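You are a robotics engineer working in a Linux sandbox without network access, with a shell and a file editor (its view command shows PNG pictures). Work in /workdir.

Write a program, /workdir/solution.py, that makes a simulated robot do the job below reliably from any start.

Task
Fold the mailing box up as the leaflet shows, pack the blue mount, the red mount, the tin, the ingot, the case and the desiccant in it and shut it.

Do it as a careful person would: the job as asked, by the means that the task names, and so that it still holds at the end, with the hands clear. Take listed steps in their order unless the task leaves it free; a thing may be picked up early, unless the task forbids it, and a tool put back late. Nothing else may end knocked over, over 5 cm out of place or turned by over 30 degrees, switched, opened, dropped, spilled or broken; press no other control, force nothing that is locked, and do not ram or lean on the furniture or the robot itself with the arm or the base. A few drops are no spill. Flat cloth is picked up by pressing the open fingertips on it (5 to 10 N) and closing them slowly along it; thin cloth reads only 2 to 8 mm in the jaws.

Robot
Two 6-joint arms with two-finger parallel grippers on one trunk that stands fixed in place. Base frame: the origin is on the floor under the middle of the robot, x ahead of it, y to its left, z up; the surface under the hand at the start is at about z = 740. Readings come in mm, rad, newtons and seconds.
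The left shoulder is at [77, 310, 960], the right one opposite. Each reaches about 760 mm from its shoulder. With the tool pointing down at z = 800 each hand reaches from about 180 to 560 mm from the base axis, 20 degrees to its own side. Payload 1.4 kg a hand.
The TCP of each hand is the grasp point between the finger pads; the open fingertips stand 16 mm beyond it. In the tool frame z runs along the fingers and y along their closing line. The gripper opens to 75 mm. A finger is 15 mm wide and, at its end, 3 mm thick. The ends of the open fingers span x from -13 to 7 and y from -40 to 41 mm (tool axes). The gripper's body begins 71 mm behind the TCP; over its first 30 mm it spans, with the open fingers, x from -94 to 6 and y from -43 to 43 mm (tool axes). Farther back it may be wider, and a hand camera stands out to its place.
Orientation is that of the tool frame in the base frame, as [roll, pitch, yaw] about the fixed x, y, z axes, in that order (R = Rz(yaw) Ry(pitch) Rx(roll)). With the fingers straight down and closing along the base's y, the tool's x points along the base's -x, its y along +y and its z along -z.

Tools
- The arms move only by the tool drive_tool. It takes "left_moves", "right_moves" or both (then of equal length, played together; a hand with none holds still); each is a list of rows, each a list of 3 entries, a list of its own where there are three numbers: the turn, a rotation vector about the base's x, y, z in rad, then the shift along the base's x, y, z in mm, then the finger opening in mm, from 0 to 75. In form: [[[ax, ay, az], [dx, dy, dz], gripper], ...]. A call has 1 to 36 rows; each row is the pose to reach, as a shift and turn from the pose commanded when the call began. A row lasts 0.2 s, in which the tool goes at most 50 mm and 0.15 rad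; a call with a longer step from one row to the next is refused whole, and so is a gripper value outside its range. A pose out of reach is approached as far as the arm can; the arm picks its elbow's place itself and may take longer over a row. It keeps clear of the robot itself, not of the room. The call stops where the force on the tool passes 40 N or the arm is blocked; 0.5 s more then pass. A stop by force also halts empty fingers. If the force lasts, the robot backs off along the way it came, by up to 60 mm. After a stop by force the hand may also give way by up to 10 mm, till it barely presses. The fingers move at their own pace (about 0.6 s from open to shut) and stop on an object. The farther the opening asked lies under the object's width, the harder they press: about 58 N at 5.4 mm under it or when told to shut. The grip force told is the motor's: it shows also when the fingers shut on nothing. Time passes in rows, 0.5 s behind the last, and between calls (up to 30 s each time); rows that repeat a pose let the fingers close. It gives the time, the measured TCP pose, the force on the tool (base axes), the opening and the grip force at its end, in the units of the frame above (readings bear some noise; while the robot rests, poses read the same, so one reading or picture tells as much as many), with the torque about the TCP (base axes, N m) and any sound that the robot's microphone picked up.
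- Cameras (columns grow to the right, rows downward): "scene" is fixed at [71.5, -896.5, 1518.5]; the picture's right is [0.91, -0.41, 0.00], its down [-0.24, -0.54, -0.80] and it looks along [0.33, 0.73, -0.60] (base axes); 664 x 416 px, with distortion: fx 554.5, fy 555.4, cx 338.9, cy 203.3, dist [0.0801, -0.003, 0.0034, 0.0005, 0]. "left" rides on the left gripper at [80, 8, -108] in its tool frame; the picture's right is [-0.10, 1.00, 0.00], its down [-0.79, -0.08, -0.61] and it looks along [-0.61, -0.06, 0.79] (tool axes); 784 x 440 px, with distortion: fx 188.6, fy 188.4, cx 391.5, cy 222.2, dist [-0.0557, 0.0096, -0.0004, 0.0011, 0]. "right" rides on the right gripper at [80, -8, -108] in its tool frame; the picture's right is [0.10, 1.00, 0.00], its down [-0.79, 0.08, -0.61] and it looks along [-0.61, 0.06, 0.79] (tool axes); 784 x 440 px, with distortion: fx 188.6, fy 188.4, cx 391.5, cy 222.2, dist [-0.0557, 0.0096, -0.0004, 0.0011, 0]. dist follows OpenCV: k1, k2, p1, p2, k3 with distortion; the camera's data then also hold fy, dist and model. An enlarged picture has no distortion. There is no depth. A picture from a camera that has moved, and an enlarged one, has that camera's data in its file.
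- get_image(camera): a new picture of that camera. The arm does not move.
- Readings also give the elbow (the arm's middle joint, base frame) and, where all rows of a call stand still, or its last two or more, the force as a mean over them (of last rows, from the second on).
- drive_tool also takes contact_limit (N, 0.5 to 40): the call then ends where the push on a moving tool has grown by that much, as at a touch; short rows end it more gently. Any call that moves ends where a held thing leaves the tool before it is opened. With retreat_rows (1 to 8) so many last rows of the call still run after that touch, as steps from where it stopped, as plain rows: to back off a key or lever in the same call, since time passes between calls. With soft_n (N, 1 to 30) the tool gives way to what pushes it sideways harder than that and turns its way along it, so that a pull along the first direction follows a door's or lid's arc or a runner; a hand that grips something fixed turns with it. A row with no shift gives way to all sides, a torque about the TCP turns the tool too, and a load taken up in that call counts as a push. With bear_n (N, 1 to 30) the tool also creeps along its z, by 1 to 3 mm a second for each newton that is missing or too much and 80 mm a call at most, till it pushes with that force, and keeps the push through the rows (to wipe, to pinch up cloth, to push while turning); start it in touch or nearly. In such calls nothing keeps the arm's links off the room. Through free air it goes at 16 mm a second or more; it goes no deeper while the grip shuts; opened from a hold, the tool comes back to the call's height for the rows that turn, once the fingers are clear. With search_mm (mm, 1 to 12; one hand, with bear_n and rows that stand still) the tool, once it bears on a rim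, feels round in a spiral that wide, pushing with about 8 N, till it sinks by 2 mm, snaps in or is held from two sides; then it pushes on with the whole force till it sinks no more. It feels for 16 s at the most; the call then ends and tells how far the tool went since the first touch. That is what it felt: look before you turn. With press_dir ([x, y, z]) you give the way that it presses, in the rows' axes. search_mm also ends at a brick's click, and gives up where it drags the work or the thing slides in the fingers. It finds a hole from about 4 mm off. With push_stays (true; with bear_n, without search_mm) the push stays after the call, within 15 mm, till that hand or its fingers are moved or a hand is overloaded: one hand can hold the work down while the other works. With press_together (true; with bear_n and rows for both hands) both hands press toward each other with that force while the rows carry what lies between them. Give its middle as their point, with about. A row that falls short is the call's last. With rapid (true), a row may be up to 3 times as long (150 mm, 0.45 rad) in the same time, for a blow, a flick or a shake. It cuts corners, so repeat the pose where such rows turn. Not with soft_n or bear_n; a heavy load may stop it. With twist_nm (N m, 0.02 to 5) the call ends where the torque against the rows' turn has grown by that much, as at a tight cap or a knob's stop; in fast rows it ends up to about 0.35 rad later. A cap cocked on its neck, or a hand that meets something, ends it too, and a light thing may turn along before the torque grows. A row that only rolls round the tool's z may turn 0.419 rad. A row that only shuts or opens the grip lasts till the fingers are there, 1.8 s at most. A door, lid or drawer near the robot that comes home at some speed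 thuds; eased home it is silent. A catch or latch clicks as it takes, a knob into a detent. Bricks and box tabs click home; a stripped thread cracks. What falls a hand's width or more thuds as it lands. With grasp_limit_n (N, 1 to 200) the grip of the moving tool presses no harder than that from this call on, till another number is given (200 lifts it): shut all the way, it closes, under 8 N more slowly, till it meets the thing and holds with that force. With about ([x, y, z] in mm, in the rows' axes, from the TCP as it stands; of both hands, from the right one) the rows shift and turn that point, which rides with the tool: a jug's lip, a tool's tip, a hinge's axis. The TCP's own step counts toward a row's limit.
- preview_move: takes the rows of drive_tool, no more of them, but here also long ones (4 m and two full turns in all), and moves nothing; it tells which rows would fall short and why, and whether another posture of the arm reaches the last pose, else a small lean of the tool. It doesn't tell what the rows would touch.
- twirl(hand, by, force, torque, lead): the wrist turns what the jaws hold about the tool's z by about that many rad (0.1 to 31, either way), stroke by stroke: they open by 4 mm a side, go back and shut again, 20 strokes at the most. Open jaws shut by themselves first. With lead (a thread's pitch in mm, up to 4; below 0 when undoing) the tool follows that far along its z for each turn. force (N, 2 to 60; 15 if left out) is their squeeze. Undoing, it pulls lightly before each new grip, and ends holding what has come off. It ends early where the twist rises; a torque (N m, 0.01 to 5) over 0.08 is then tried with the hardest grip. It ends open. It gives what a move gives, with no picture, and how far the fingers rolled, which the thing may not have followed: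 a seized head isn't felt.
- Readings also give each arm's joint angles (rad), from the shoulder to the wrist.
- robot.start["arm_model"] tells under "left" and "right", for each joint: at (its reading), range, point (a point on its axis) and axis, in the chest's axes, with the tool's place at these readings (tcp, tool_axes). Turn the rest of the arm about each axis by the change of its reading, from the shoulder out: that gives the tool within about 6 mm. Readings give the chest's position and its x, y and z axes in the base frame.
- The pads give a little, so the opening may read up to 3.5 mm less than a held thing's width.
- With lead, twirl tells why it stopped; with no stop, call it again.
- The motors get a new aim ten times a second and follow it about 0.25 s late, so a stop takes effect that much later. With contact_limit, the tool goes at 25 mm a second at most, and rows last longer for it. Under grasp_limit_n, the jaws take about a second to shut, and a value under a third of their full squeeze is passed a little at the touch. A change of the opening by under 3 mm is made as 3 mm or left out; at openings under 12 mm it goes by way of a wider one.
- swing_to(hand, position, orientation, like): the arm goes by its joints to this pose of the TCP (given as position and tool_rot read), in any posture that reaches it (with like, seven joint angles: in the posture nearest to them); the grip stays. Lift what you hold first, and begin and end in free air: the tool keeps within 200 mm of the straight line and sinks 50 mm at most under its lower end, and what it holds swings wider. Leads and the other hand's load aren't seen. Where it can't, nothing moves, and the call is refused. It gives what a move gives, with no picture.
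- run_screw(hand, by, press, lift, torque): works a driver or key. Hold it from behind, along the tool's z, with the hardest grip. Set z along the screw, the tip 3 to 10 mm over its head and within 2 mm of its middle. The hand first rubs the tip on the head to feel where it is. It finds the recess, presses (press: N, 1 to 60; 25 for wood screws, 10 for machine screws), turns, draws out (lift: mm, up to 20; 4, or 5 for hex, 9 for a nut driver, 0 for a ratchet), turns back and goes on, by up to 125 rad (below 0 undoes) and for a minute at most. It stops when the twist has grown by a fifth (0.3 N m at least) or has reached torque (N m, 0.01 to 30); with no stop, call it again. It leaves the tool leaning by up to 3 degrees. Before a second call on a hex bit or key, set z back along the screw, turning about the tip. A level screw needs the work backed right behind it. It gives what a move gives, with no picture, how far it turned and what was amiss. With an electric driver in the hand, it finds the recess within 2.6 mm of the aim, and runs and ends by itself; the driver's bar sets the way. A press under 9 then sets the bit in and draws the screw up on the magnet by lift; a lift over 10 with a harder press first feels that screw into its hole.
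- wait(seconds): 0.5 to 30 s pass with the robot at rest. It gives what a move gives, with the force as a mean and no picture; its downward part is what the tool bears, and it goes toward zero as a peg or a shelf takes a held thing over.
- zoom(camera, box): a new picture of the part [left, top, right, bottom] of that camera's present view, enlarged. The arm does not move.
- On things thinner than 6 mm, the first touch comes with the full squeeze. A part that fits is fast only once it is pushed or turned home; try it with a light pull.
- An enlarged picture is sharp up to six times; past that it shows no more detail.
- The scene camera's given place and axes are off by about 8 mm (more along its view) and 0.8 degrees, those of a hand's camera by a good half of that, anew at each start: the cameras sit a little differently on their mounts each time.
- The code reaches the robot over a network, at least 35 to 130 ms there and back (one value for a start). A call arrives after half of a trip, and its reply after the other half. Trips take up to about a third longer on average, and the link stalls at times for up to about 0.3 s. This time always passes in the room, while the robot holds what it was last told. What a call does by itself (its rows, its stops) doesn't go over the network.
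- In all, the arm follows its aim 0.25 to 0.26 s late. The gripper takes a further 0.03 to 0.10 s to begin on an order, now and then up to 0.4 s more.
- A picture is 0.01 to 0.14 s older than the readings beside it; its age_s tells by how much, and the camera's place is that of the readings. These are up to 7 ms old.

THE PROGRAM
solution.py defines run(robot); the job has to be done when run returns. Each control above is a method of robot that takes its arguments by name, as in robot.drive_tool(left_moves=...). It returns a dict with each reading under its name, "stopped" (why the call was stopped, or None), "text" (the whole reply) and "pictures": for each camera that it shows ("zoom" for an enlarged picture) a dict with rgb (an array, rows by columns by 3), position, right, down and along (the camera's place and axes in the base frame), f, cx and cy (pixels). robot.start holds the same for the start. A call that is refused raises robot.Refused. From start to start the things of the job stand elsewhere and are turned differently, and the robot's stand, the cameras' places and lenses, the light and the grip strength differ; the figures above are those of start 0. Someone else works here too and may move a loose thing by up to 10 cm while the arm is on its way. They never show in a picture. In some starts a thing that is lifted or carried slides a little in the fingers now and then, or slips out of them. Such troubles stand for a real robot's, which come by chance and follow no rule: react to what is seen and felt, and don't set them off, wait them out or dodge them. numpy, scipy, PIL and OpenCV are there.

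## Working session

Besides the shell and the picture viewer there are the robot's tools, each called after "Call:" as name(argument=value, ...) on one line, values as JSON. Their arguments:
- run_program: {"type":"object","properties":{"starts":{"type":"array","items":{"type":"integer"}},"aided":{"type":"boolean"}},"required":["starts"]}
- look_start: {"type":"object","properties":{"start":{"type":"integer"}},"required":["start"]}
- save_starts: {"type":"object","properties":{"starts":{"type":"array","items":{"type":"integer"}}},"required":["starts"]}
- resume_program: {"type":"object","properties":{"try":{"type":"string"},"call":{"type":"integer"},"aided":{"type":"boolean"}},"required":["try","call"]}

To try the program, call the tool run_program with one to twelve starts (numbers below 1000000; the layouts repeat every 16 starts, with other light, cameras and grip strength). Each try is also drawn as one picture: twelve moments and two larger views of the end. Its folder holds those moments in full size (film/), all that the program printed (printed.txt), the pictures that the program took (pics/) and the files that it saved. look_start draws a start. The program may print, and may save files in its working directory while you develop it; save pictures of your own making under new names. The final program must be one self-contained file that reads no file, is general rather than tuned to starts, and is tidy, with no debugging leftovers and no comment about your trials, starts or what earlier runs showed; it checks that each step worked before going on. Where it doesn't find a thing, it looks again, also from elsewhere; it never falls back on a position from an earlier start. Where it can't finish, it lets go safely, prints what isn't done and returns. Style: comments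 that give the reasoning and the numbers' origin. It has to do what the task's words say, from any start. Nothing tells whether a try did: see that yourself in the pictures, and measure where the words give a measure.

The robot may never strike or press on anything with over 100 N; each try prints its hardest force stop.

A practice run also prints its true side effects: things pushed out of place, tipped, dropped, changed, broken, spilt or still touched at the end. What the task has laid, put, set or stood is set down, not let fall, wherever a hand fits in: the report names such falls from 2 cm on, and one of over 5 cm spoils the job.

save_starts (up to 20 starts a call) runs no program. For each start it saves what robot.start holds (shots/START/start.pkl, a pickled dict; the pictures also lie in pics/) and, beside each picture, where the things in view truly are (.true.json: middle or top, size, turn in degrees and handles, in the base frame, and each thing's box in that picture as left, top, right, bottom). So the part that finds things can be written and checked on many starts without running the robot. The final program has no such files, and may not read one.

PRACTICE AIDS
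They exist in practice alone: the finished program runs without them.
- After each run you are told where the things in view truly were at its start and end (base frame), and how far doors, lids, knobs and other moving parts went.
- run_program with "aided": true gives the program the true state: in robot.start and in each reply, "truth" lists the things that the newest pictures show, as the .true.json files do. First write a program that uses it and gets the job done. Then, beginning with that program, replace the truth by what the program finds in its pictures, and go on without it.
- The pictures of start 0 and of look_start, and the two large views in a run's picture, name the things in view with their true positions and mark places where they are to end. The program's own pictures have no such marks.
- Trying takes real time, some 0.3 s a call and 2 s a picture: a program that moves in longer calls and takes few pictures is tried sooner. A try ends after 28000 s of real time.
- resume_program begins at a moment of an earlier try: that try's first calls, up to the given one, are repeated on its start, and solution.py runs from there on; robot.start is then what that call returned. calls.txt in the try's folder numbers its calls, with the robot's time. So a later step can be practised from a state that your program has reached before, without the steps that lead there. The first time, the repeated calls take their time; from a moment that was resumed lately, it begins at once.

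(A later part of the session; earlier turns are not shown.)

```bash
cd /workdir && cat src/c_sight.py src/d_things.py
```

```text
# ---------------------------------------------------------------- seeing

def grid(xs, ys, z):
    return np.stack(np.meshgrid(xs, ys, [z], indexing='ij'), -1)[:, :, 0]


class View:
    """A picture with the pose of its camera."""

    def __init__(self, picture, pose):
        self.pose = pose
        self.focal = np.array([picture['f'], picture.get('fy', picture['f'])])
        self.centre = np.array([picture['cx'], picture['cy']])
        self.lens = picture.get('dist', np.zeros(5))
        self.rgb = cv2.GaussianBlur(picture['rgb'].astype(np.float32), (0, 0), 0.7)
        red, green, blue = np.moveaxis(self.rgb, 2, 0)
        # The light's colour differs, so the wood sets the scale: of what is seen of the table's
        # middle, it is the part with the least blue.
        colours = self.sample(self.rgb, grid(np.arange(340, 560, 5), np.arange(-270, 520, 5), TABLE))
        colours = colours[colours[..., 0] > 45]
        self.wood = np.array([150.0, 113, 82])
        if len(colours) > 200:
            blueness = colours[:, 2] / colours[:, 0]
            self.wood = np.median(colours[blueness < 1.22 * np.percentile(blueness, 12)], 0)
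        # Paleness is 0 on wood and on cut edges, and about 1 on well lit card.
        self.pale = (blue - self.wood[2] / self.wood[0] * red) / (0.45 * self.wood[0])
        # The hands are dark and grey; edges near them don't count.
        dark = ((self.rgb.max(2) < 0.48 * self.wood[0]) & (self.pale > 0.3 * red / self.wood[0])
                & (np.maximum(green, blue) < 1.4 * red + 6)).astype(np.uint8)
        self.dark = cv2.dilate(cv2.morphologyEx(dark, cv2.MORPH_OPEN, np.ones((5, 5))), np.ones((7, 7)))
        # 1 where it looks like card, -1 where like wood, else 0.
        self.card = np.clip(self.pale / (red + 8) * self.wood[0] * 4 - 1.2, -1, 1) * (self.dark == 0)

    def project(self, points):
        """Pixels of points, and whether they are in the picture."""
        local = (points - self.pose[:3, 3]) @ self.pose[:3, :3]
        depth = np.maximum(local[..., 2], 1.0)
        x, y = local[..., 0] / depth, local[..., 1] / depth
        k1, k2, p1, p2, k3 = self.lens
        r2 = np.minimum(x * x + y * y, 25)
        gain = 1 + r2 * (k1 + r2 * (k2 + r2 * k3))
        pixels = self.centre + self.focal * np.stack([x * gain + 2 * p1 * x * y + p2 * (r2 + 2 * x * x),
                                                      y * gain + 2 * p2 * x * y + p1 * (r2 + 2 * y * y)], -1)
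        inside = (pixels > 3).all(-1) & (pixels < np.array(self.rgb.shape[1::-1]) - 4).all(-1)
        return pixels, inside & (local[..., 2] > 20) & (r2 < 5)

    def sample(self, image, points):
        """The values of an image at points of the room; 0 outside the picture."""
        pixels, inside = self.project(points)
        column, row = np.moveaxis(np.where(inside[..., None], pixels + 0.5, 0).astype(int), -1, 0)
        return (image[row, column].T * inside.T).T

    def plan(self, points):
        """The colours at a grid of points of the room, and where they can be seen."""
        pixels, inside = self.project(points)
        pixels = pixels.astype(np.float32)
        clear = cv2.remap(self.dark, pixels, None, cv2.INTER_NEAREST) == 0
        return cv2.remap(self.rgb, pixels, None, cv2.INTER_LINEAR), inside & clear

    def steps(self, points, out, along, reach):
        """Looks across each edge for the step from pale to brown, up to `reach` pixels off.

        Gives each edge's pixel and outward direction, the step's offset and height, and whether
        the place can be seen at all.
        """
        pixels, inside = self.project(points)
        way = self.project(points + along)[0] - pixels
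        across = unit(np.c_[way[:, 1], -way[:, 0]] + 1e-9)
        across *= np.sign(((self.project(points + out)[0] - pixels) * across).sum(1))[:, None]
        offsets = np.arange(-reach - 1.5, reach + 1.6, 0.5)
        line = (pixels[:, None] + offsets[:, None] * across[:, None]).astype(np.float32)
        pale = cv2.remap(self.pale, line[..., 0], line[..., 1], cv2.INTER_LINEAR, borderMode=cv2.BORDER_REPLICATE)
        clear = cv2.remap(self.dark, line[..., 0], line[..., 1], cv2.INTER_NEAREST)[:, 2:-2] == 0
        drop, offsets = (pale[:, :-4] - pale[:, 4:]) * clear, offsets[2:-2]
        best = 1 + (drop * (1 - 0.5 * (offsets / (reach + 1)) ** 2))[:, 1:-1].argmax(1)
        a, b, c = (drop[np.arange(len(best)), best + i] for i in (-1, 0, 1))
        peak = offsets[best] + 0.25 * np.clip((a - c) / np.minimum(a - 2 * b + c, -1e-6), -1, 1)
        return pixels, across, peak, b, inside & clear[:, len(offsets) // 2]


STEP = 0.1  # the least drop of paleness over two pixels that counts as an edge


def evidence(views, box, chosen=slice(None), reach=1.5):
    """How many rim points lie on an edge of the pictures, and how many should."""
    found = expected = 0
    for view in views:
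        points, out, along, _ = box.edges(view.pose[:3, 3], chosen)
        if len(points):
            *_, height, visible = view.steps(points, out, along, reach)
            found += np.clip(height[visible] / STEP - 0.5, 0, 1).sum()
            expected += visible.sum()
    return found, expected


def refine(views, box, doubt, camera_doubt, reaches):
    """Moves the box, its hinges and the cameras till the rim points lie on the pictures' edges.

    `doubt` is the standard deviation of x, y, yaw and each hinge, `camera_doubt` that of a
    camera's turn and shift. Gives the covariance of these and of each camera's six numbers.
    """
    first = 3 + len(HINGES)
    prior = np.r_[doubt, np.tile(np.repeat(camera_doubt, 3), len(views))] ** -2.0
    moved = np.zeros(len(prior))
    for reach in reaches:
        frames, rows, misses = box.frames()[1:], [np.zeros((0, len(prior)))], [[]]
        pivots = np.array([apply(M, PANELS[name].hinge) for M, name in zip(frames, HINGES)])
        axes = np.array([M[:3, :3] @ PANELS[name].axis for M, name in zip(frames, HINGES)])
        for i, view in enumerate(views):
            eye, R = view.pose[:3, 3], view.pose[:3, :3]
            points, out, along, panel = box.edges(eye)
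            if not len(points):
                continue
            pixels, across, offset, height, visible = view.steps(points, out, along, reach)
            # How many pixels an edge moves outward when its point moves by 1 mm along each axis.
            slope = np.column_stack([((view.project(points + 0.1 * axis)[0] - pixels) * across).sum(1) * 10
                                     for axis in (X, Y, Z)])
            J = np.zeros((len(points), len(prior)))
            J[:, :2] = slope[:, :2]
            J[:, 2] = np.radians((np.cross(Z, points - box.pose[:3, 3]) * slope).sum(1))
            swings = np.cross(axes, points[:, None] - pivots)
            J[:, 3:first] = np.radians((swings * slope[:, None]).sum(2)) * MOVED_BY[panel]
            J[:, first + 6 * i:first + 6 * i + 6] = -np.c_[np.radians(np.cross(points - eye, slope) @ R), slope @ R]
            rows.append(J[visible & (height > STEP)])
            misses.append(offset[visible & (height > STEP)])
        J, miss, step = np.vstack(rows), np.concatenate(misses), np.zeros(len(prior))
        # Neighbouring points err alike, so each counts as if it were good to 1 pixel only.
        for scale in np.geomspace(reach, max(0.5, reach / 5), 5):
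            weight = 1 / (1 + ((miss - J @ step) / scale) ** 2)
            knowledge = (J.T * weight) @ J + np.diag(prior)
            step = np.linalg.solve(knowledge, (J.T * weight) @ miss - prior * moved)
        moved += step
        box.pose = on_table(*(box.place + step[:3]))
        for name, change in zip(HINGES, step[3:first]):
            box.angles[name] += change
        for view, six in zip(views, step[first:].reshape(-1, 6)):
            view.pose = view.pose @ nudge(six)
    return np.linalg.inv(knowledge)


def search(views, box, reach, swing, mm=10.0, degrees=5.0):
    """Tries poses round the present one for that with most card inside its rim and wood outside."""
    shifts = np.array(list(itertools.product(np.arange(-reach, reach + 1, mm), repeat=2)))
    yaws = np.arange(-swing, swing + 0.1, degrees)
    score = np.zeros((len(yaws), len(shifts)))
    for view in views:
        points, out, _, _ = box.edges(view.pose[:3, 3], slice(0, None, 3))
        free = np.isinf(box.hits(view.pose[:3, 3], points + 1.2 * mm * out).min(0))
        for sign in (-1, 1):
            spots = (points + sign * 1.2 * mm * out)[free]
            for i, yaw in enumerate(yaws):
                turned = apply(about(box.pose[:3, 3], turn(Z, yaw)), spots)
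                score[i] -= sign * view.sample(view.card, turned + np.c_[shifts, 0 * shifts[:, 0]][:, None]).sum(1)
    i, j = np.unravel_index(score.argmax(), score.shape)
    box.pose = on_table(*(box.place + [*shifts[j], yaws[i]]))
# ---------------------------------------------------------------- the things on the table

def ramp(value, zero, one):
    return np.clip((value - zero) / (one - zero), 0, 1)


def likeness(view, rgb, colour):
    """How much pixels look like a colour, from 0 to 1.

    Colours are taken relative to the wood, which frees them of the light's. Glare and labels
    only draw a colour toward grey, so its hue round the grey point is what tells it.
    """
    red, green, blue = np.moveaxis(np.log((rgb + 6) / (view.wood + 6)), -1, 0)
    a, b = red - green, blue - green
    hue, strength = np.degrees(np.arctan2(b - 0.23, a + 0.23)), np.hypot(a + 0.23, b - 0.23)
    if colour == 'wood':
        return ramp(np.hypot(a, b), 0.19, 0.12)
    if colour == 'silver':
        return ramp(strength, 0.19, 0.11) * ramp(green, -0.2, 0.1)
    if colour == 'copper':  # nearly the wood's hue, but redder; its sides are dark
        return ramp(a, 0.05, 0.12) * ramp(np.abs(hue + 37), 20, 15) * ramp(red, -0.45, -0.2)
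    middle, width, least = {'blue': (115, 45, 0.15), 'green': (222, 32, 0.15), 'yellow': (283, 18, 0.45),
                            'red': (354, 15, 0.2)}[colour]
    return ramp(np.abs(wrap(hue - middle)), width, 0.7 * width) * ramp(strength, least, least + 0.12)


CELL = 3.0  # of the table's map, which covers what the hands can reach
MAP_X, MAP_Y = np.arange(100, 820, CELL), np.arange(-600, 620, CELL)


def chart(views, colour, height):
    """A map of a colour at a height over the table, and where any view shows it."""
    points = grid(MAP_X, MAP_Y, TABLE + height)
    total = weights = 1e-9
    for view in views:
        rgb, seen = view.plan(points)
        steep = unit(view.pose[:3, 3] - points)[..., 2]
        weight = seen * ramp(steep, 0.35, 0.9)  # flat views mix tops and sides
        total, weights = total + weight * likeness(view, rgb, colour), weights + weight
    return np.where(weights > 0.05, total / weights, 0), weights > 0.05


def disc(radius):
    return cv2.getStructuringElement(cv2.MORPH_ELLIPSE, (2 * int(radius / CELL) + 1,) * 2)


class Item:
    """One of the things to pack. Its pose lies on its underside, x along its length."""

    def __init__(self, name, colour, size, slot):
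        self.name, self.colour, self.slot = name, colour, slot
        self.length, self.width, self.height = size
        self.round = self.length == self.width
        self.pose = None
        self.packed = False

    def outline(self):
        """Points round the top and their outward directions."""
        if self.round:
            out = np.array([[cos(a), sin(a)] for a in range(0, 360, 10)])
            return out * self.length / 2, out
        half, spots = np.array([self.length, self.width]) / 2, np.linspace(-0.85, 0.85, 9)
        out = np.repeat([[1, 0], [0, 1], [-1, 0], [0, -1]], 9, axis=0)
        return (out + out[:, ::-1] * np.tile(spots, 4)[:, None]) * half, out

    def distance(self, points, pose=None):
        """How far points of the room are from the item."""
        local = apply(inv(self.pose if pose is None else pose), points)
        if self.round:
            side = np.hypot(local[..., 0], local[..., 1]) - self.length / 2
        else:
            side = np.maximum(np.abs(local[..., 0]) - self.length / 2, np.abs(local[..., 1]) - self.width / 2)
        return np.maximum(side, local[..., 2] - self.height)

    def spots(self, views, allowed):
        """The three likeliest places on the map: patches of its colour with none of it round them."""
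        image, seen = chart(views, self.colour, self.height)
        radius = (self.length + self.width) / 4

        def share(size):
            return [cv2.filter2D(layer.astype(np.float32), -1, disc(size)) for layer in (image, seen)]

        (inside, inside_seen), near, far = share(radius), share(radius + 7), share(radius + 19)
        score = (inside / np.maximum(inside_seen, 0.6 * disc(radius).sum())
                 - (far[0] - near[0]) / (far[1] - near[1] + 10)) * allowed
        for _ in range(3):
            i, j = np.unravel_index(score.argmax(), score.shape)
            if score[i, j] < 0.15:
                return
            yield MAP_X[i], MAP_Y[j]
            score[max(i - 12, 0):i + 13, max(j - 12, 0):j + 13] = 0

    def match(self, views, x, y, floor=0.0):
        """The pose near x, y at which the outline of the top lies best on edges, and how well."""
        span, tries = np.arange(-50.0, 51), np.array(list(itertools.product(range(-12, 13), repeat=2)))
        yaws = [0] if self.round else np.arange(0, 180, 4)
        points, out = self.outline()
        score, count = np.zeros((2, len(yaws), len(tries)))
        for view in views:
            rgb, seen = view.plan(grid(x + span, y + span, TABLE + floor + self.height))
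            if seen[25:-25, 25:-25].mean() < 0.6:
                continue
            colour, own = np.sqrt(rgb / view.wood), likeness(view, rgb, self.colour)
            for k, yaw in enumerate(yaws):
                inner, outer = (tuple(np.moveaxis(np.rint((points + d * out) @ turn(Z, yaw)[:2, :2].T)
                                                  .astype(int) + tries[:, None] + 50, -1, 0)) for d in (-2.5, 2.5))
                contrast = np.tanh(np.linalg.norm(colour[inner] - colour[outer], axis=-1) / 0.2)
                valid = seen[inner] & seen[outer]
                score[k] += (valid * contrast * (0.5 + 0.5 * own[inner])).sum(1)
                count[k] += valid.sum(1)
        score /= np.maximum(count, max(0.8 * count.max(), 30))
        k, j = np.unravel_index(score.argmax(), score.shape)
        return shift(0, 0, floor) @ on_table(*(tries[j] + [x, y]), yaws[k]), score[k, j]

    def find(self, views, allowed):
        """Takes the pose from the views, if they show the item."""
        for x, y in self.spots(views, allowed):
            pose, quality = self.match(views, x, y)
            if quality > 0.5:
                self.pose = pose
                return True
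        return False


def make_items():
    """In the order of packing: colour, size, and the slot's u, v and turn in the box."""
    return [Item('blue mount', 'blue', (40, 40, 18), (52, 44, 0)),
            Item('red mount', 'red', (40, 40, 18), (0, 44, 0)),
            Item('tin', 'silver', (48, 48, 20), (-52, 42, 0)),
            Item('ingot', 'copper', (50, 28, 17), (52, -26, 90)),
            Item('case', 'green', (56, 36, 19), (3, -24, 90)),
            Item('desiccant', 'yellow', (38, 38, 22), (-50, -28, 0))]
```

```bash
cd /workdir && cat src/e_job.py src/f_carry.py
```

```text
# ---------------------------------------------------------------- what the robot knows

# Fingertip x, y and height over the table, camera side, lean and lean side. The poses turn all
# joints widely, keep the blank in view and stay clear of the leaflet and of the robot itself.
GAUGING = {
    'left': [(370, 170, 200, 180, 0, 0), (310, 320, 80, 250, 50, 60), (290, 310, 90, 250, 45, 60),
             (360, 160, 160, 90, 40, 240), (380, 140, 180, 80, 40, 240), (440, 390, 90, 140, 50, 150),
             (360, 260, 90, 120, 50, 120), (440, 410, 160, 160, 45, 120), (310, 300, 180, 220, 50, 150),
             (370, 120, 80, 230, 35, 210), (440, 50, 80, 250, 50, 210), (380, 30, 160, 200, 0, 120)],
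    'right': [(320, 50, 160, 160, 25, 150), (320, 60, 170, 220, 40, 180), (440, 50, 170, 210, 25, 180),
              (400, -20, 160, 270, 45, 300), (320, -50, 120, 270, 50, 300), (350, -70, 90, 240, 50, 240),
              (400, -80, 90, 170, 55, 240), (390, -10, 90, 110, 50, 270), (300, 60, 140, 130, 45, 240),
              (360, -100, 100, 120, 45, 300), (310, -100, 90, 150, 45, 330)]}
RESTS = {'left': (330, 450, 210, 190, 0, 0), 'right': (330, -300, 210, 180, 0, 0)}
FINGER_ENDS = np.array([[4.6, -39.6, 16], [4.6, 39.6, 16]])  # the corners that a hand's camera sees topmost


def stance(x, y, height, *orientation):
    return put(upright(*orientation), (x, y, TABLE + height))


class Job:
    """The robot and what it has seen."""

    def __init__(self, robot):
        self.rig = Rig(robot)
        self.left, self.right = self.rig.left, self.rig.right
        self.box = Box(on_table(420, 170))  # the middle of the search for it
        self.items = make_items()
        self.table = None  # the table's top on the map
        self.far = self.leaflet_end = None  # x of the leaflet's foot, and y of its right end
        self.forks = 0  # counts them, so that no two in a row are alike
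        self.offset = 0.0  # along x, of all places at which the box is worked on

    def view(self, arm, pose=None):
        if pose is not None:
            self.travel(arm, pose)
            self.rig.wait(0.5)
        return View(self.rig.call('get_image', camera=arm.name)['pictures'][arm.name], arm.eye())

    def lifted(self, pose):
        """A pose of the base frame, raised if need be till the fingertips clear the box."""
        return shift(0, 0, max(0, self.box.corners()[:, 2].max() + 28 - apply(pose, TIP)[2])) @ pose

    def rise(self, arm):
        here = arm.pose(arm.aim)
        if gap(here, self.lifted(here))[0] > 8:
            self.rig.move(arm, inv(self.rig.frame) @ self.lifted(here))

    def travel(self, arm, pose, opening=None):
        """Goes over the box to a pose of the base frame."""
        self.rise(arm)
        self.rig.swing(arm, self.lifted(pose), opening)
        if gap(pose, self.lifted(pose))[0] > 1:
            self.rig.move(arm, inv(self.rig.frame) @ pose, mm=22)

    def approach(self, arm, pose, opening):
        self.travel(arm, self.rig.frame @ pose, opening)

    def let_go(self):
        """Frees whatever the hands hold or press, and draws them back along the fingers and up."""
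        for arm in (self.right, self.left):
            if apply(arm.pose(), TIP)[2] < self.box.corners()[:, 2].max() + 20:
                with contextlib.suppress(Failed):
                    self.rig.move(arm, self.rig.where(arm), mm=15)
                    self.rig.grip(arm, min(arm.width + 16, 75), grasp_limit_n=200)
                    self.rig.move(arm, self.rig.where(arm) @ shift(0, 0, -45), mm=15)
                with contextlib.suppress(Failed):
                    self.rise(arm)
            with contextlib.suppress(Failed):
                self.rig.recover(arm)

    def rest(self, arm):
        self.travel(arm, stance(*RESTS[arm.name]), 75)

    def spot(self, x, y, yaw=0.0):
        return on_table(x + self.offset, y, yaw)

    def settle(self, pose):
        self.box.pose = self.rig.frame = pose

    def look(self, *hinges, middle=(0, 20), arms=None):
        """Measures the box anew. The named hinges may have moved far since it was last seen."""
        views = []
        for dx, dy, side in ((50, 0, 180), (0, 70, 250), (0, -70, 130)):
            x, y, _ = apply(self.box.pose, (*middle, 0))
            if hinges and not arms:  # in one view, two angles of a panel can look alike
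                views.append(self.view(self.left, stance(min(x + 120, self.far - 75, 500), y + dy, 110, 80, 12, 160)))
            for arm in arms or [self.left]:
                if arm is self.left:
                    views.append(self.view(arm, stance(min(x + dx, self.far - 70), y + dy, 185, side, 8, 180)))
                else:
                    views.append(self.view(arm, stance(x + dy, min(y - 190, -20) - dx, 140, 230, 25, 240)))
            if track(views, self.box, hinges):
                self.settle(self.box.pose)
                return views
        raise Failed('the box is not to be made out')


def track(views, box, hinges):
    """Fits the box to the views, and tells whether they bear the result out."""
    poses = [view.pose for view in views]
    raised = [abs(box.angles[name]) > 5 or box.angles.get(PANELS[name].parent, 0) > 60 for name in HINGES]
    doubt = np.r_[20, 20, 10, np.where(np.isin(HINGES, hinges), 10, np.where(raised, 3, 0.3))]
    for reach, swing, mm, degrees in ((16, 6, 4, 1.5), (120, 42, 10, 6)):
        trial = Box(box.pose, box.angles)
        for view, pose in zip(views, poses):
            view.pose = pose
        search(views, trial, reach, swing, mm, degrees)
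        still = np.r_[doubt[:3], np.full(len(HINGES), 0.01)]
        refine(views, trial, still, (0.01, 0.01), (8, 5, 3) if mm < 5 else (14, 8, 5, 3))
        for name in hinges:
            expected, scores = box.angles[name], {}
            for angle in np.arange(*PANELS[name].span, 3.0):
                trial.angles[name] = angle
                found, seen = evidence(views, trial, reach=2)
                scores[angle] = found - 0.5 * seen - 0.05 * abs(angle - expected)
            trial.angles[name] = max(scores, key=scores.get)
        refine(views, trial, doubt, (0.15, 0.8), (5, 3, 2, 2))
        found, seen = evidence(views, trial)
        if found > 80 and found > 0.75 * seen:
            box.pose, box.angles = trial.pose, trial.angles
            return True
    return False


def finger_pixels(views, mount):
    """Where the ends of the open fingers are in a hand's pictures."""
    bright = np.percentile([view.rgb[150:270, :, 0] for view in views], 75, axis=0).astype(np.float32)
    views[0].pose, pixels = mount, []
    for column, row in views[0].project(FINGER_ENDS)[0].astype(int):
        patch = cv2.resize(bright[row - 172:row - 128, column - 22:column + 22], None, fx=4, fy=4)
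        rows, columns = np.nonzero(patch <= (np.percentile(patch, 3) + np.median(patch[:30])) / 2)
        top = np.array([columns[rows < rows.min() + 8].mean(), rows.min()])
        pixels.append((top + 0.5) / 4 - 22.5 + (column, row))
    return np.array(pixels)


def fit_arm(arm, box, sightings, box_doubt, rounds, fingers=None):
    """Fits the arm's errors to camera poses measured against the blank; gives each one's miss."""
    def misses(x):
        blank = on_table(*x[22:])
        rows = [white @ nudge_of(inv(blank @ pose) @ arm.eye(q, x[:22])) for q, pose, white, _ in sightings]
        if fingers is not None:
            view = sightings[0][3]
            view.pose = arm.mount @ nudge(x[16:22])
            rows.append(np.r_[(view.project(FINGER_ENDS)[0] - fingers).ravel() / 0.6, 0, 0])
        return np.array(rows)

    x, usual = np.r_[arm.errors, box.place], np.r_[USUAL_ERRORS, box.place]
    prior = np.r_[ERROR_SPREAD, [box_doubt] * 3] ** -2.0
    for _ in range(rounds):
        miss, step = misses(x), np.zeros(25)
        J = np.stack([(misses(x + 0.01 * e) - miss) * 100 for e in np.eye(25)], -1)
        for scale in (np.inf, 12, 6, 4):
            weight = 1 / (1 + ((miss + J @ step) ** 2).sum(1) / scale ** 2)
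            step = -np.linalg.solve(np.einsum('n,nij,nik->jk', weight, J, J) + np.diag(prior),
                                    np.einsum('n,nij,ni->j', weight, J, miss) + prior * (x - usual))
        x = x + step
    arm.errors, box.pose = x[:22], on_table(*x[22:])
    return np.linalg.norm(misses(x), axis=1)[:len(sightings)]


def sight_blank(view, box, lost):
    """The camera's pose in the frame of the flat blank and its weighting, if the blank is seen."""
    blank = Box(box.pose)
    search([view], blank, *((176, 180, 16, 7.5) if lost else (48, 10, 8, 2.5)))
    if lost:
        box.pose = blank.pose
    spread = refine([view], blank, np.full(3 + len(HINGES), 0.01), (5, 30), (24, 18, 12, 8, 5, 3, 2, 2))
    found, seen = evidence([view], blank)
    if found > 110 and found > 0.8 * seen:
        # The arm does not come to rest twice alike: that adds about 0.08 degrees and 0.5 mm.
        spread = 0.5 * spread[-6:, -6:] + np.diag(np.repeat([0.08, 0.5], 3) ** 2)
        return inv(blank.pose) @ view.pose, np.linalg.inv(np.linalg.cholesky(spread))
    return None


def gauge_arm(job, arm):
    """Measures an arm's errors against the flat blank. The left arm also fixes where that lies."""
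    sightings, box_doubt = [], 50 if arm is job.left else 0.01
    for pose in GAUGING[arm.name]:
        view = job.view(arm, stance(*pose))
        seen = sight_blank(view, job.box, lost=arm is job.left and not sightings)
        if seen:
            sightings.append((arm.joints, *seen, view))
            fit_arm(arm, job.box, sightings, box_doubt, 1)
    job.rest(arm)
    if len(sightings) < 7:
        return None
    views = [sighting[3] for sighting in sightings]
    good = fit_arm(arm, job.box, sightings, box_doubt, 2, finger_pixels(views, arm.mount)) < 7
    for q, _, _, view in sightings:
        view.pose = arm.eye(q)
    return views if good.sum() >= max(7, len(good) - 2) else None


def gauge(job):
    """Finds the blank, the errors of both arms, and how much room the table has."""
    job.rest(job.right)
    for _ in range(3):
        views = gauge_arm(job, job.left)
        more = views and gauge_arm(job, job.right)
        if more:
            measure_room(job, views + more)
            before = job.box.place
            job.look()
            if np.abs(job.box.place - before).max() < 7:  # else it was moved meanwhile
                return
    raise Failed('the blank was not seen well enough to gauge the arms')


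def measure_room(job, views):
    """The table's near edge and the leaflet's foot bound the strip in which the box is folded."""
    wood, _ = chart(views, 'wood', 0)
    local = apply(inv(job.box.pose), grid(MAP_X, MAP_Y, TABLE))
    blank = np.any([panel.covers(local, 6) for panel in PANELS.values()], axis=0)
    strip = (MAP_Y > -200) & (MAP_Y < 450)
    top = cv2.medianBlur(((wood > 0.5) | blank).astype(np.uint8), 5)
    top = cv2.morphologyEx(top, cv2.MORPH_CLOSE, disc(36))[:, strip] > 0  # closes over the things
    middle = np.searchsorted(MAP_X, 420)
    near = np.percentile(MAP_X[top.argmax(0)], 70)
    ends = np.where(top[middle:].all(0), MAP_X[-1], MAP_X[middle + top[middle:].argmin(0)])
    job.far = np.percentile(ends[MAP_Y[strip] > 50], 15)
    # The places are laid out for a strip that holds at least x from 335 to 545.
    job.offset = np.clip(max(near - 335, 0) + min(job.far - 545, 0), -40, 40)
    job.near = near
    job.leaflet_end = MAP_Y[strip][np.argmax(ends < job.far + 80)] - 15
# ---------------------------------------------------------------- moving the things

SURVEY = [(320, -400, 190, 100, 0, 0), (470, -400, 190, 100, 10, 180), (470, -220, 190, 260, 10, 190),
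          (320, -220, 190, 260, 0, 0), (320, -20, 190, 270, 0, 0), (460, -20, 190, 270, 15, 215)]
GRIP_HEIGHT = 6.0  # of the fingertips over the underside of what they hold


def hand_points():
    """Points on the shut fingers and on the rest of the hand, and which way each moves on opening."""
    def block(low, high, step):
        return np.array(list(itertools.product(*[np.linspace(a, b, int((b - a) / step) + 2)
                                                 for a, b in zip(low, high)])))

    one = np.vstack([block((np.interp(-z, [-16, 5, 35, 62], [-7, -22, -45, -88]), 0, z),
                           (6, np.interp(-z, [-16, -3, 3, 15, 30, 50], [3, 6, 8, 12, 18, 26]), z + 0.1), 12)[::2]
                     for z in np.linspace(16, -66, 12)])
    body = np.vstack([block((-96, -44, -95), (8, 44, -71), 22), block((72, -21, -135), (100, 21, -100), 22),
                      block((-74, -30, -200), (-14, 30, -110), 35)])
    return np.vstack([one, one * (1, -1, 1), body]), np.r_[np.ones(len(one)), -np.ones(len(one)), np.zeros(len(body))]


HAND, HAND_SIDE = hand_points()


def room(job, tool, opening, item):
    """How near the hand at this pose comes to anything but the item, in mm."""
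    points = apply(tool, HAND + np.outer(HAND_SIDE, Y) * opening / 2)
    x, y, z = points.T
    gaps = [z[HAND[:, 2] < -25].min() - TABLE - 8, np.maximum(x - 190, z - 905)[z > 830].min(initial=99),
            np.maximum(job.far + 0.2 * (z - TABLE) - x, job.leaflet_end - y).min() - 15]
    gaps += [other.distance(points).min() for other in job.items if other is not item]
    for M, panel in zip(job.box.frames()[1:], list(PANELS.values())[1:]):
        local = apply(inv(M), points)
        outside = (local[:, :2] @ panel.walls.T - panel.limits).max(1)
        gaps.append(np.maximum(outside, np.abs(local[:, 2] - CARD / 2) - CARD / 2).min())
    return min(gaps)


def survey(job):
    """Finds the six things and the table's top."""
    views = [job.view(job.right, stance(*pose)) for pose in SURVEY]
    wood, _ = chart(views, 'wood', 0)
    if job.table is None:
        top = cv2.morphologyEx((wood > 0.5).astype(np.uint8), cv2.MORPH_OPEN, disc(9))
        job.table = cv2.morphologyEx(top, cv2.MORPH_CLOSE, disc(70)) > 0
    missing = [item for item in reversed(sorted(job.items, key=lambda item: item.colour != 'silver'))
               if not item.packed and not item.find(views, possible(job, item))]
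    if missing:
        views += [job.view(job.right, stance(x + 30, y + 70, 150, 180, lean, side))
                  for x, y, _, _, lean, side in SURVEY]
        for item in missing:
            if not item.find(views, possible(job, item)):
                raise Failed(f'the {item.name} is not to be found')


def possible(job, item):
    """Where on the map an item can be. Only the tin can be mixed up, with card and with labels."""
    if item.colour != 'silver':
        return cv2.dilate(job.table.astype(np.uint8), disc(30)) > 0
    points = grid(MAP_X, MAP_Y, TABLE)
    local = apply(inv(job.box.pose), points)
    others = [other.distance(points) > 12 for other in job.items if other is not item and other.pose is not None]
    flat = [panel.covers(local, 10) for name, panel in PANELS.items()
            if all(abs(job.box.angles[link]) < 45 for link in lineage(name))]
    return job.table & np.all(others, axis=0) & ~np.any(flat, axis=0)


def holds(job, item, grasp, poses, opening):
    """Of the item's poses, that at which the right hand is best off: its merit and the pose."""
    arm, best = job.right, (-np.inf, None)
    for pose in poses:
        tool = pose @ grasp
        twist = abs(wrap(heading(tool[:3, 0] * (1, 1, 0)) - heading(arm.points[0] - tool[:3, 3])))
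        merit = min(room(job, tool, opening, item), 9) - twist / 60 if twist < 115 else -np.inf
        if merit > best[0]:
            q, miss = arm.solve(tool)
            if max(miss, arm.solve(shift(0, 0, 65) @ tool, q)[1] - 4) < 1.5 and arm.margin(q) > 3:
                best = (merit, pose)
    return best


def alike(item, pose):
    return [pose @ rigid(turn(Z, angle)) for angle in range(0, 360, 15 if item.round else 180)]


def plan_grasp(job, item, goals):
    """The best way to bring an item to one of the goals: merit, grasp, width, start and goal."""
    best = (-np.inf,)
    ways = [(0, item.width)] if item.round else [(0, item.width), (90, item.length)]
    for (across, width), lean in itertools.product(ways, (0, 10, 20, 30, 40, 48, -10, -20, -30, -40, -50)):
        if best[0] > 18 - abs(lean) / 8:
            continue
        grasp = put(upright(across, lean, across), (0, 0, GRIP_HEIGHT + 6 * sin(abs(lean))), (-2, 0, 14))
        first, start = holds(job, item, grasp, alike(item, item.pose), min(width + 20, 75))
        if first + 9 - abs(lean) / 8 > best[0]:
            second, goal = holds(job, item, grasp, goals, width + 8)
            merit = first + second - abs(lean) / 8 - 3 * max(0, 4 - min(first, second))
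            if merit > best[0]:
                best = (merit, grasp, width, start, goal)
    return best


def spy(job, item, tool):
    """Looks for the item again from over a grasp, and tells whether it is still there."""
    before = item.pose
    views = [job.view(job.right, shift(0, 0, 75) @ tool @ shift(-25, 0, 0))]
    pose, quality = item.match(views, *before[:2, 3])
    if quality > 0.55 and np.linalg.norm(pose[:3, 3] - before[:3, 3]) < 8:
        item.pose = pose
        return item.round or abs(wrap(heading(pose[:3, 0]) - heading(before[:3, 0]), 180)) < 13
    job.rig.swing(job.right, shift(0, 0, 130) @ tool)
    survey(job)
    if np.linalg.norm(item.pose[:3, 3] - before[:3, 3]) > 4:
        return False
    item.pose = before
    job.travel(job.right, shift(0, 0, 75) @ tool)
    return True


def transfer(job, item, goals):
    """Takes an item to one of the goals with the right hand, and tells whether it got there."""
    rig, arm = job.rig, job.right
    merit, *plan = plan_grasp(job, item, goals)
    if not plan:
        raise Failed(f'the {item.name} is out of reach')
    grasp, width, start, goal = plan
    rig.grip(arm, 75, 0)
    if not spy(job, item, start @ grasp):
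        return False
    start = min(alike(item, item.pose), key=lambda pose: gap(pose, start)[1])
    frame, rig.frame = rig.frame, np.eye(4)
    take, leave = start @ grasp, goal @ grasp
    try:
        rig.move(arm, shift(0, 0, 35) @ take, min(width + 20, 75))
        rig.move(arm, take, mm=12)
        rig.grip(arm, 0, 3, grasp_limit_n=30)
        if abs(arm.width - width) > 6:
            raise Failed(f'the {item.name} is not in the fingers')
        # It is carried low, so that it would not fall far; it is only raised to pass the box.
        walls = job.box.corners()[:, 2].max() > TABLE + 20
        height = 62 if walls and start[1, 3] > job.box.pose[1, 3] - 160 else 34
        rig.move(arm, shift(0, 0, height) @ take, mm=15)
        if walls and goal[1, 3] > job.box.pose[1, 3] - 90:
            ahead = shift(0, job.box.pose[1, 3] - 140 - goal[1, 3], 0) @ leave
            rig.swing(arm, shift(0, 0, height) @ ahead)
            rig.move(arm, [shift(0, 0, 58) @ ahead, shift(0, 0, 58) @ leave], mm=25)
        else:
            rig.swing(arm, shift(0, 0, height) @ leave)
        rig.move(arm, shift(0, 0, 26) @ leave, mm=20)
        rig.steer(arm, shift(0, 0, 24) @ leave)
        rig.move(arm, shift(0, 0, -2) @ leave, mm=10)
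        done = abs(arm.width - width) < 6
        item.pose = goal
    except Failed:
        done = False
    rig.grip(arm, min(width + (8 if done else 20), 75), 1, grasp_limit_n=200)
    rig.move(arm, shift(0, 0, max(0, TABLE + 85 - rig.tip(arm)[2])) @ arm.pose(), mm=25)
    rig.frame = frame
    return done


def in_the_way(job, points, sweep):
    """Whether things at these points would be met by the blank or by the hands that fold it."""
    x, y = points[..., 0] - job.offset, points[..., 1]
    met = (y > -140) & (x > 250) & (x < 555)
    for pose in sweep:
        local = apply(inv(pose), points)
        met |= (np.abs(local[..., 0]) < 180) & (local[..., 1] > -175) | (np.abs(local[..., 0]) < 130) & (local[..., 1] > -225)
    return met


def parking(job, item, barred):
    """Free places for an item, the handiest first."""
    points = grid(MAP_X, MAP_Y, TABLE)
    edge = cv2.distanceTransform(job.table.astype(np.uint8), cv2.DIST_L2, 5) * CELL
    space = np.min([other.distance(points) for other in job.items if other is not item], axis=0)
    reach = np.linalg.norm((points - job.right.points[0])[..., :2], axis=-1)
    cost = (np.maximum(reach - 440, 0) + 3 * np.maximum(260 - reach, 0) + 6 * np.maximum(70 - space, 0)
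            + 0.15 * np.linalg.norm(points - item.pose[:3, 3], axis=-1) + 3 * np.maximum(60 - edge, 0))
    cost[barred | (edge < 40) | (space < 42) | (points[..., 0] < 270)] = np.inf
    for _ in range(4):
        i, j = np.unravel_index(cost.argmin(), cost.shape)
        if np.isfinite(cost[i, j]):
            facing = heading(points[i, j] - job.right.points[0])
            yield alike(item, on_table(MAP_X[i], MAP_Y[j], facing)) + alike(item, on_table(MAP_X[i], MAP_Y[j], facing + 90)) * (not item.round)
        cost[max(i - 10, 0):i + 11, max(j - 10, 0):j + 11] = np.inf


def clear_way(job):
    """Sets aside what lies where the box is to be folded."""
    job.rest(job.left)
    survey(job)
    drawn = shift(*lack(job)) @ job.box.pose
    sweep = [between(drawn, job.spot(370, 187), t, np.zeros(3)) for t in np.linspace(0, 1, 6)]
    sweep += [job.box.pose, job.spot(385, 160, 27)]
    barred = cv2.dilate(in_the_way(job, grid(MAP_X, MAP_Y, TABLE), sweep).astype(np.uint8), disc(12)) > 0
    for _ in range(16):
        blocking = [item for item in job.items if in_the_way(job, item.pose[:3, 3], sweep)]
        if not blocking:
            job.rest(job.right)
            return
        choices = [(plan_grasp(job, item, goals)[0], item, goals) for item in blocking
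                   for goals in itertools.islice(parking(job, item, barred), 2)]
        if not choices:
            break
        _, item, goals = max(choices, key=lambda choice: choice[0])
        if not transfer(job, item, goals):
            survey(job)
    raise Failed('no room could be made for folding')
```

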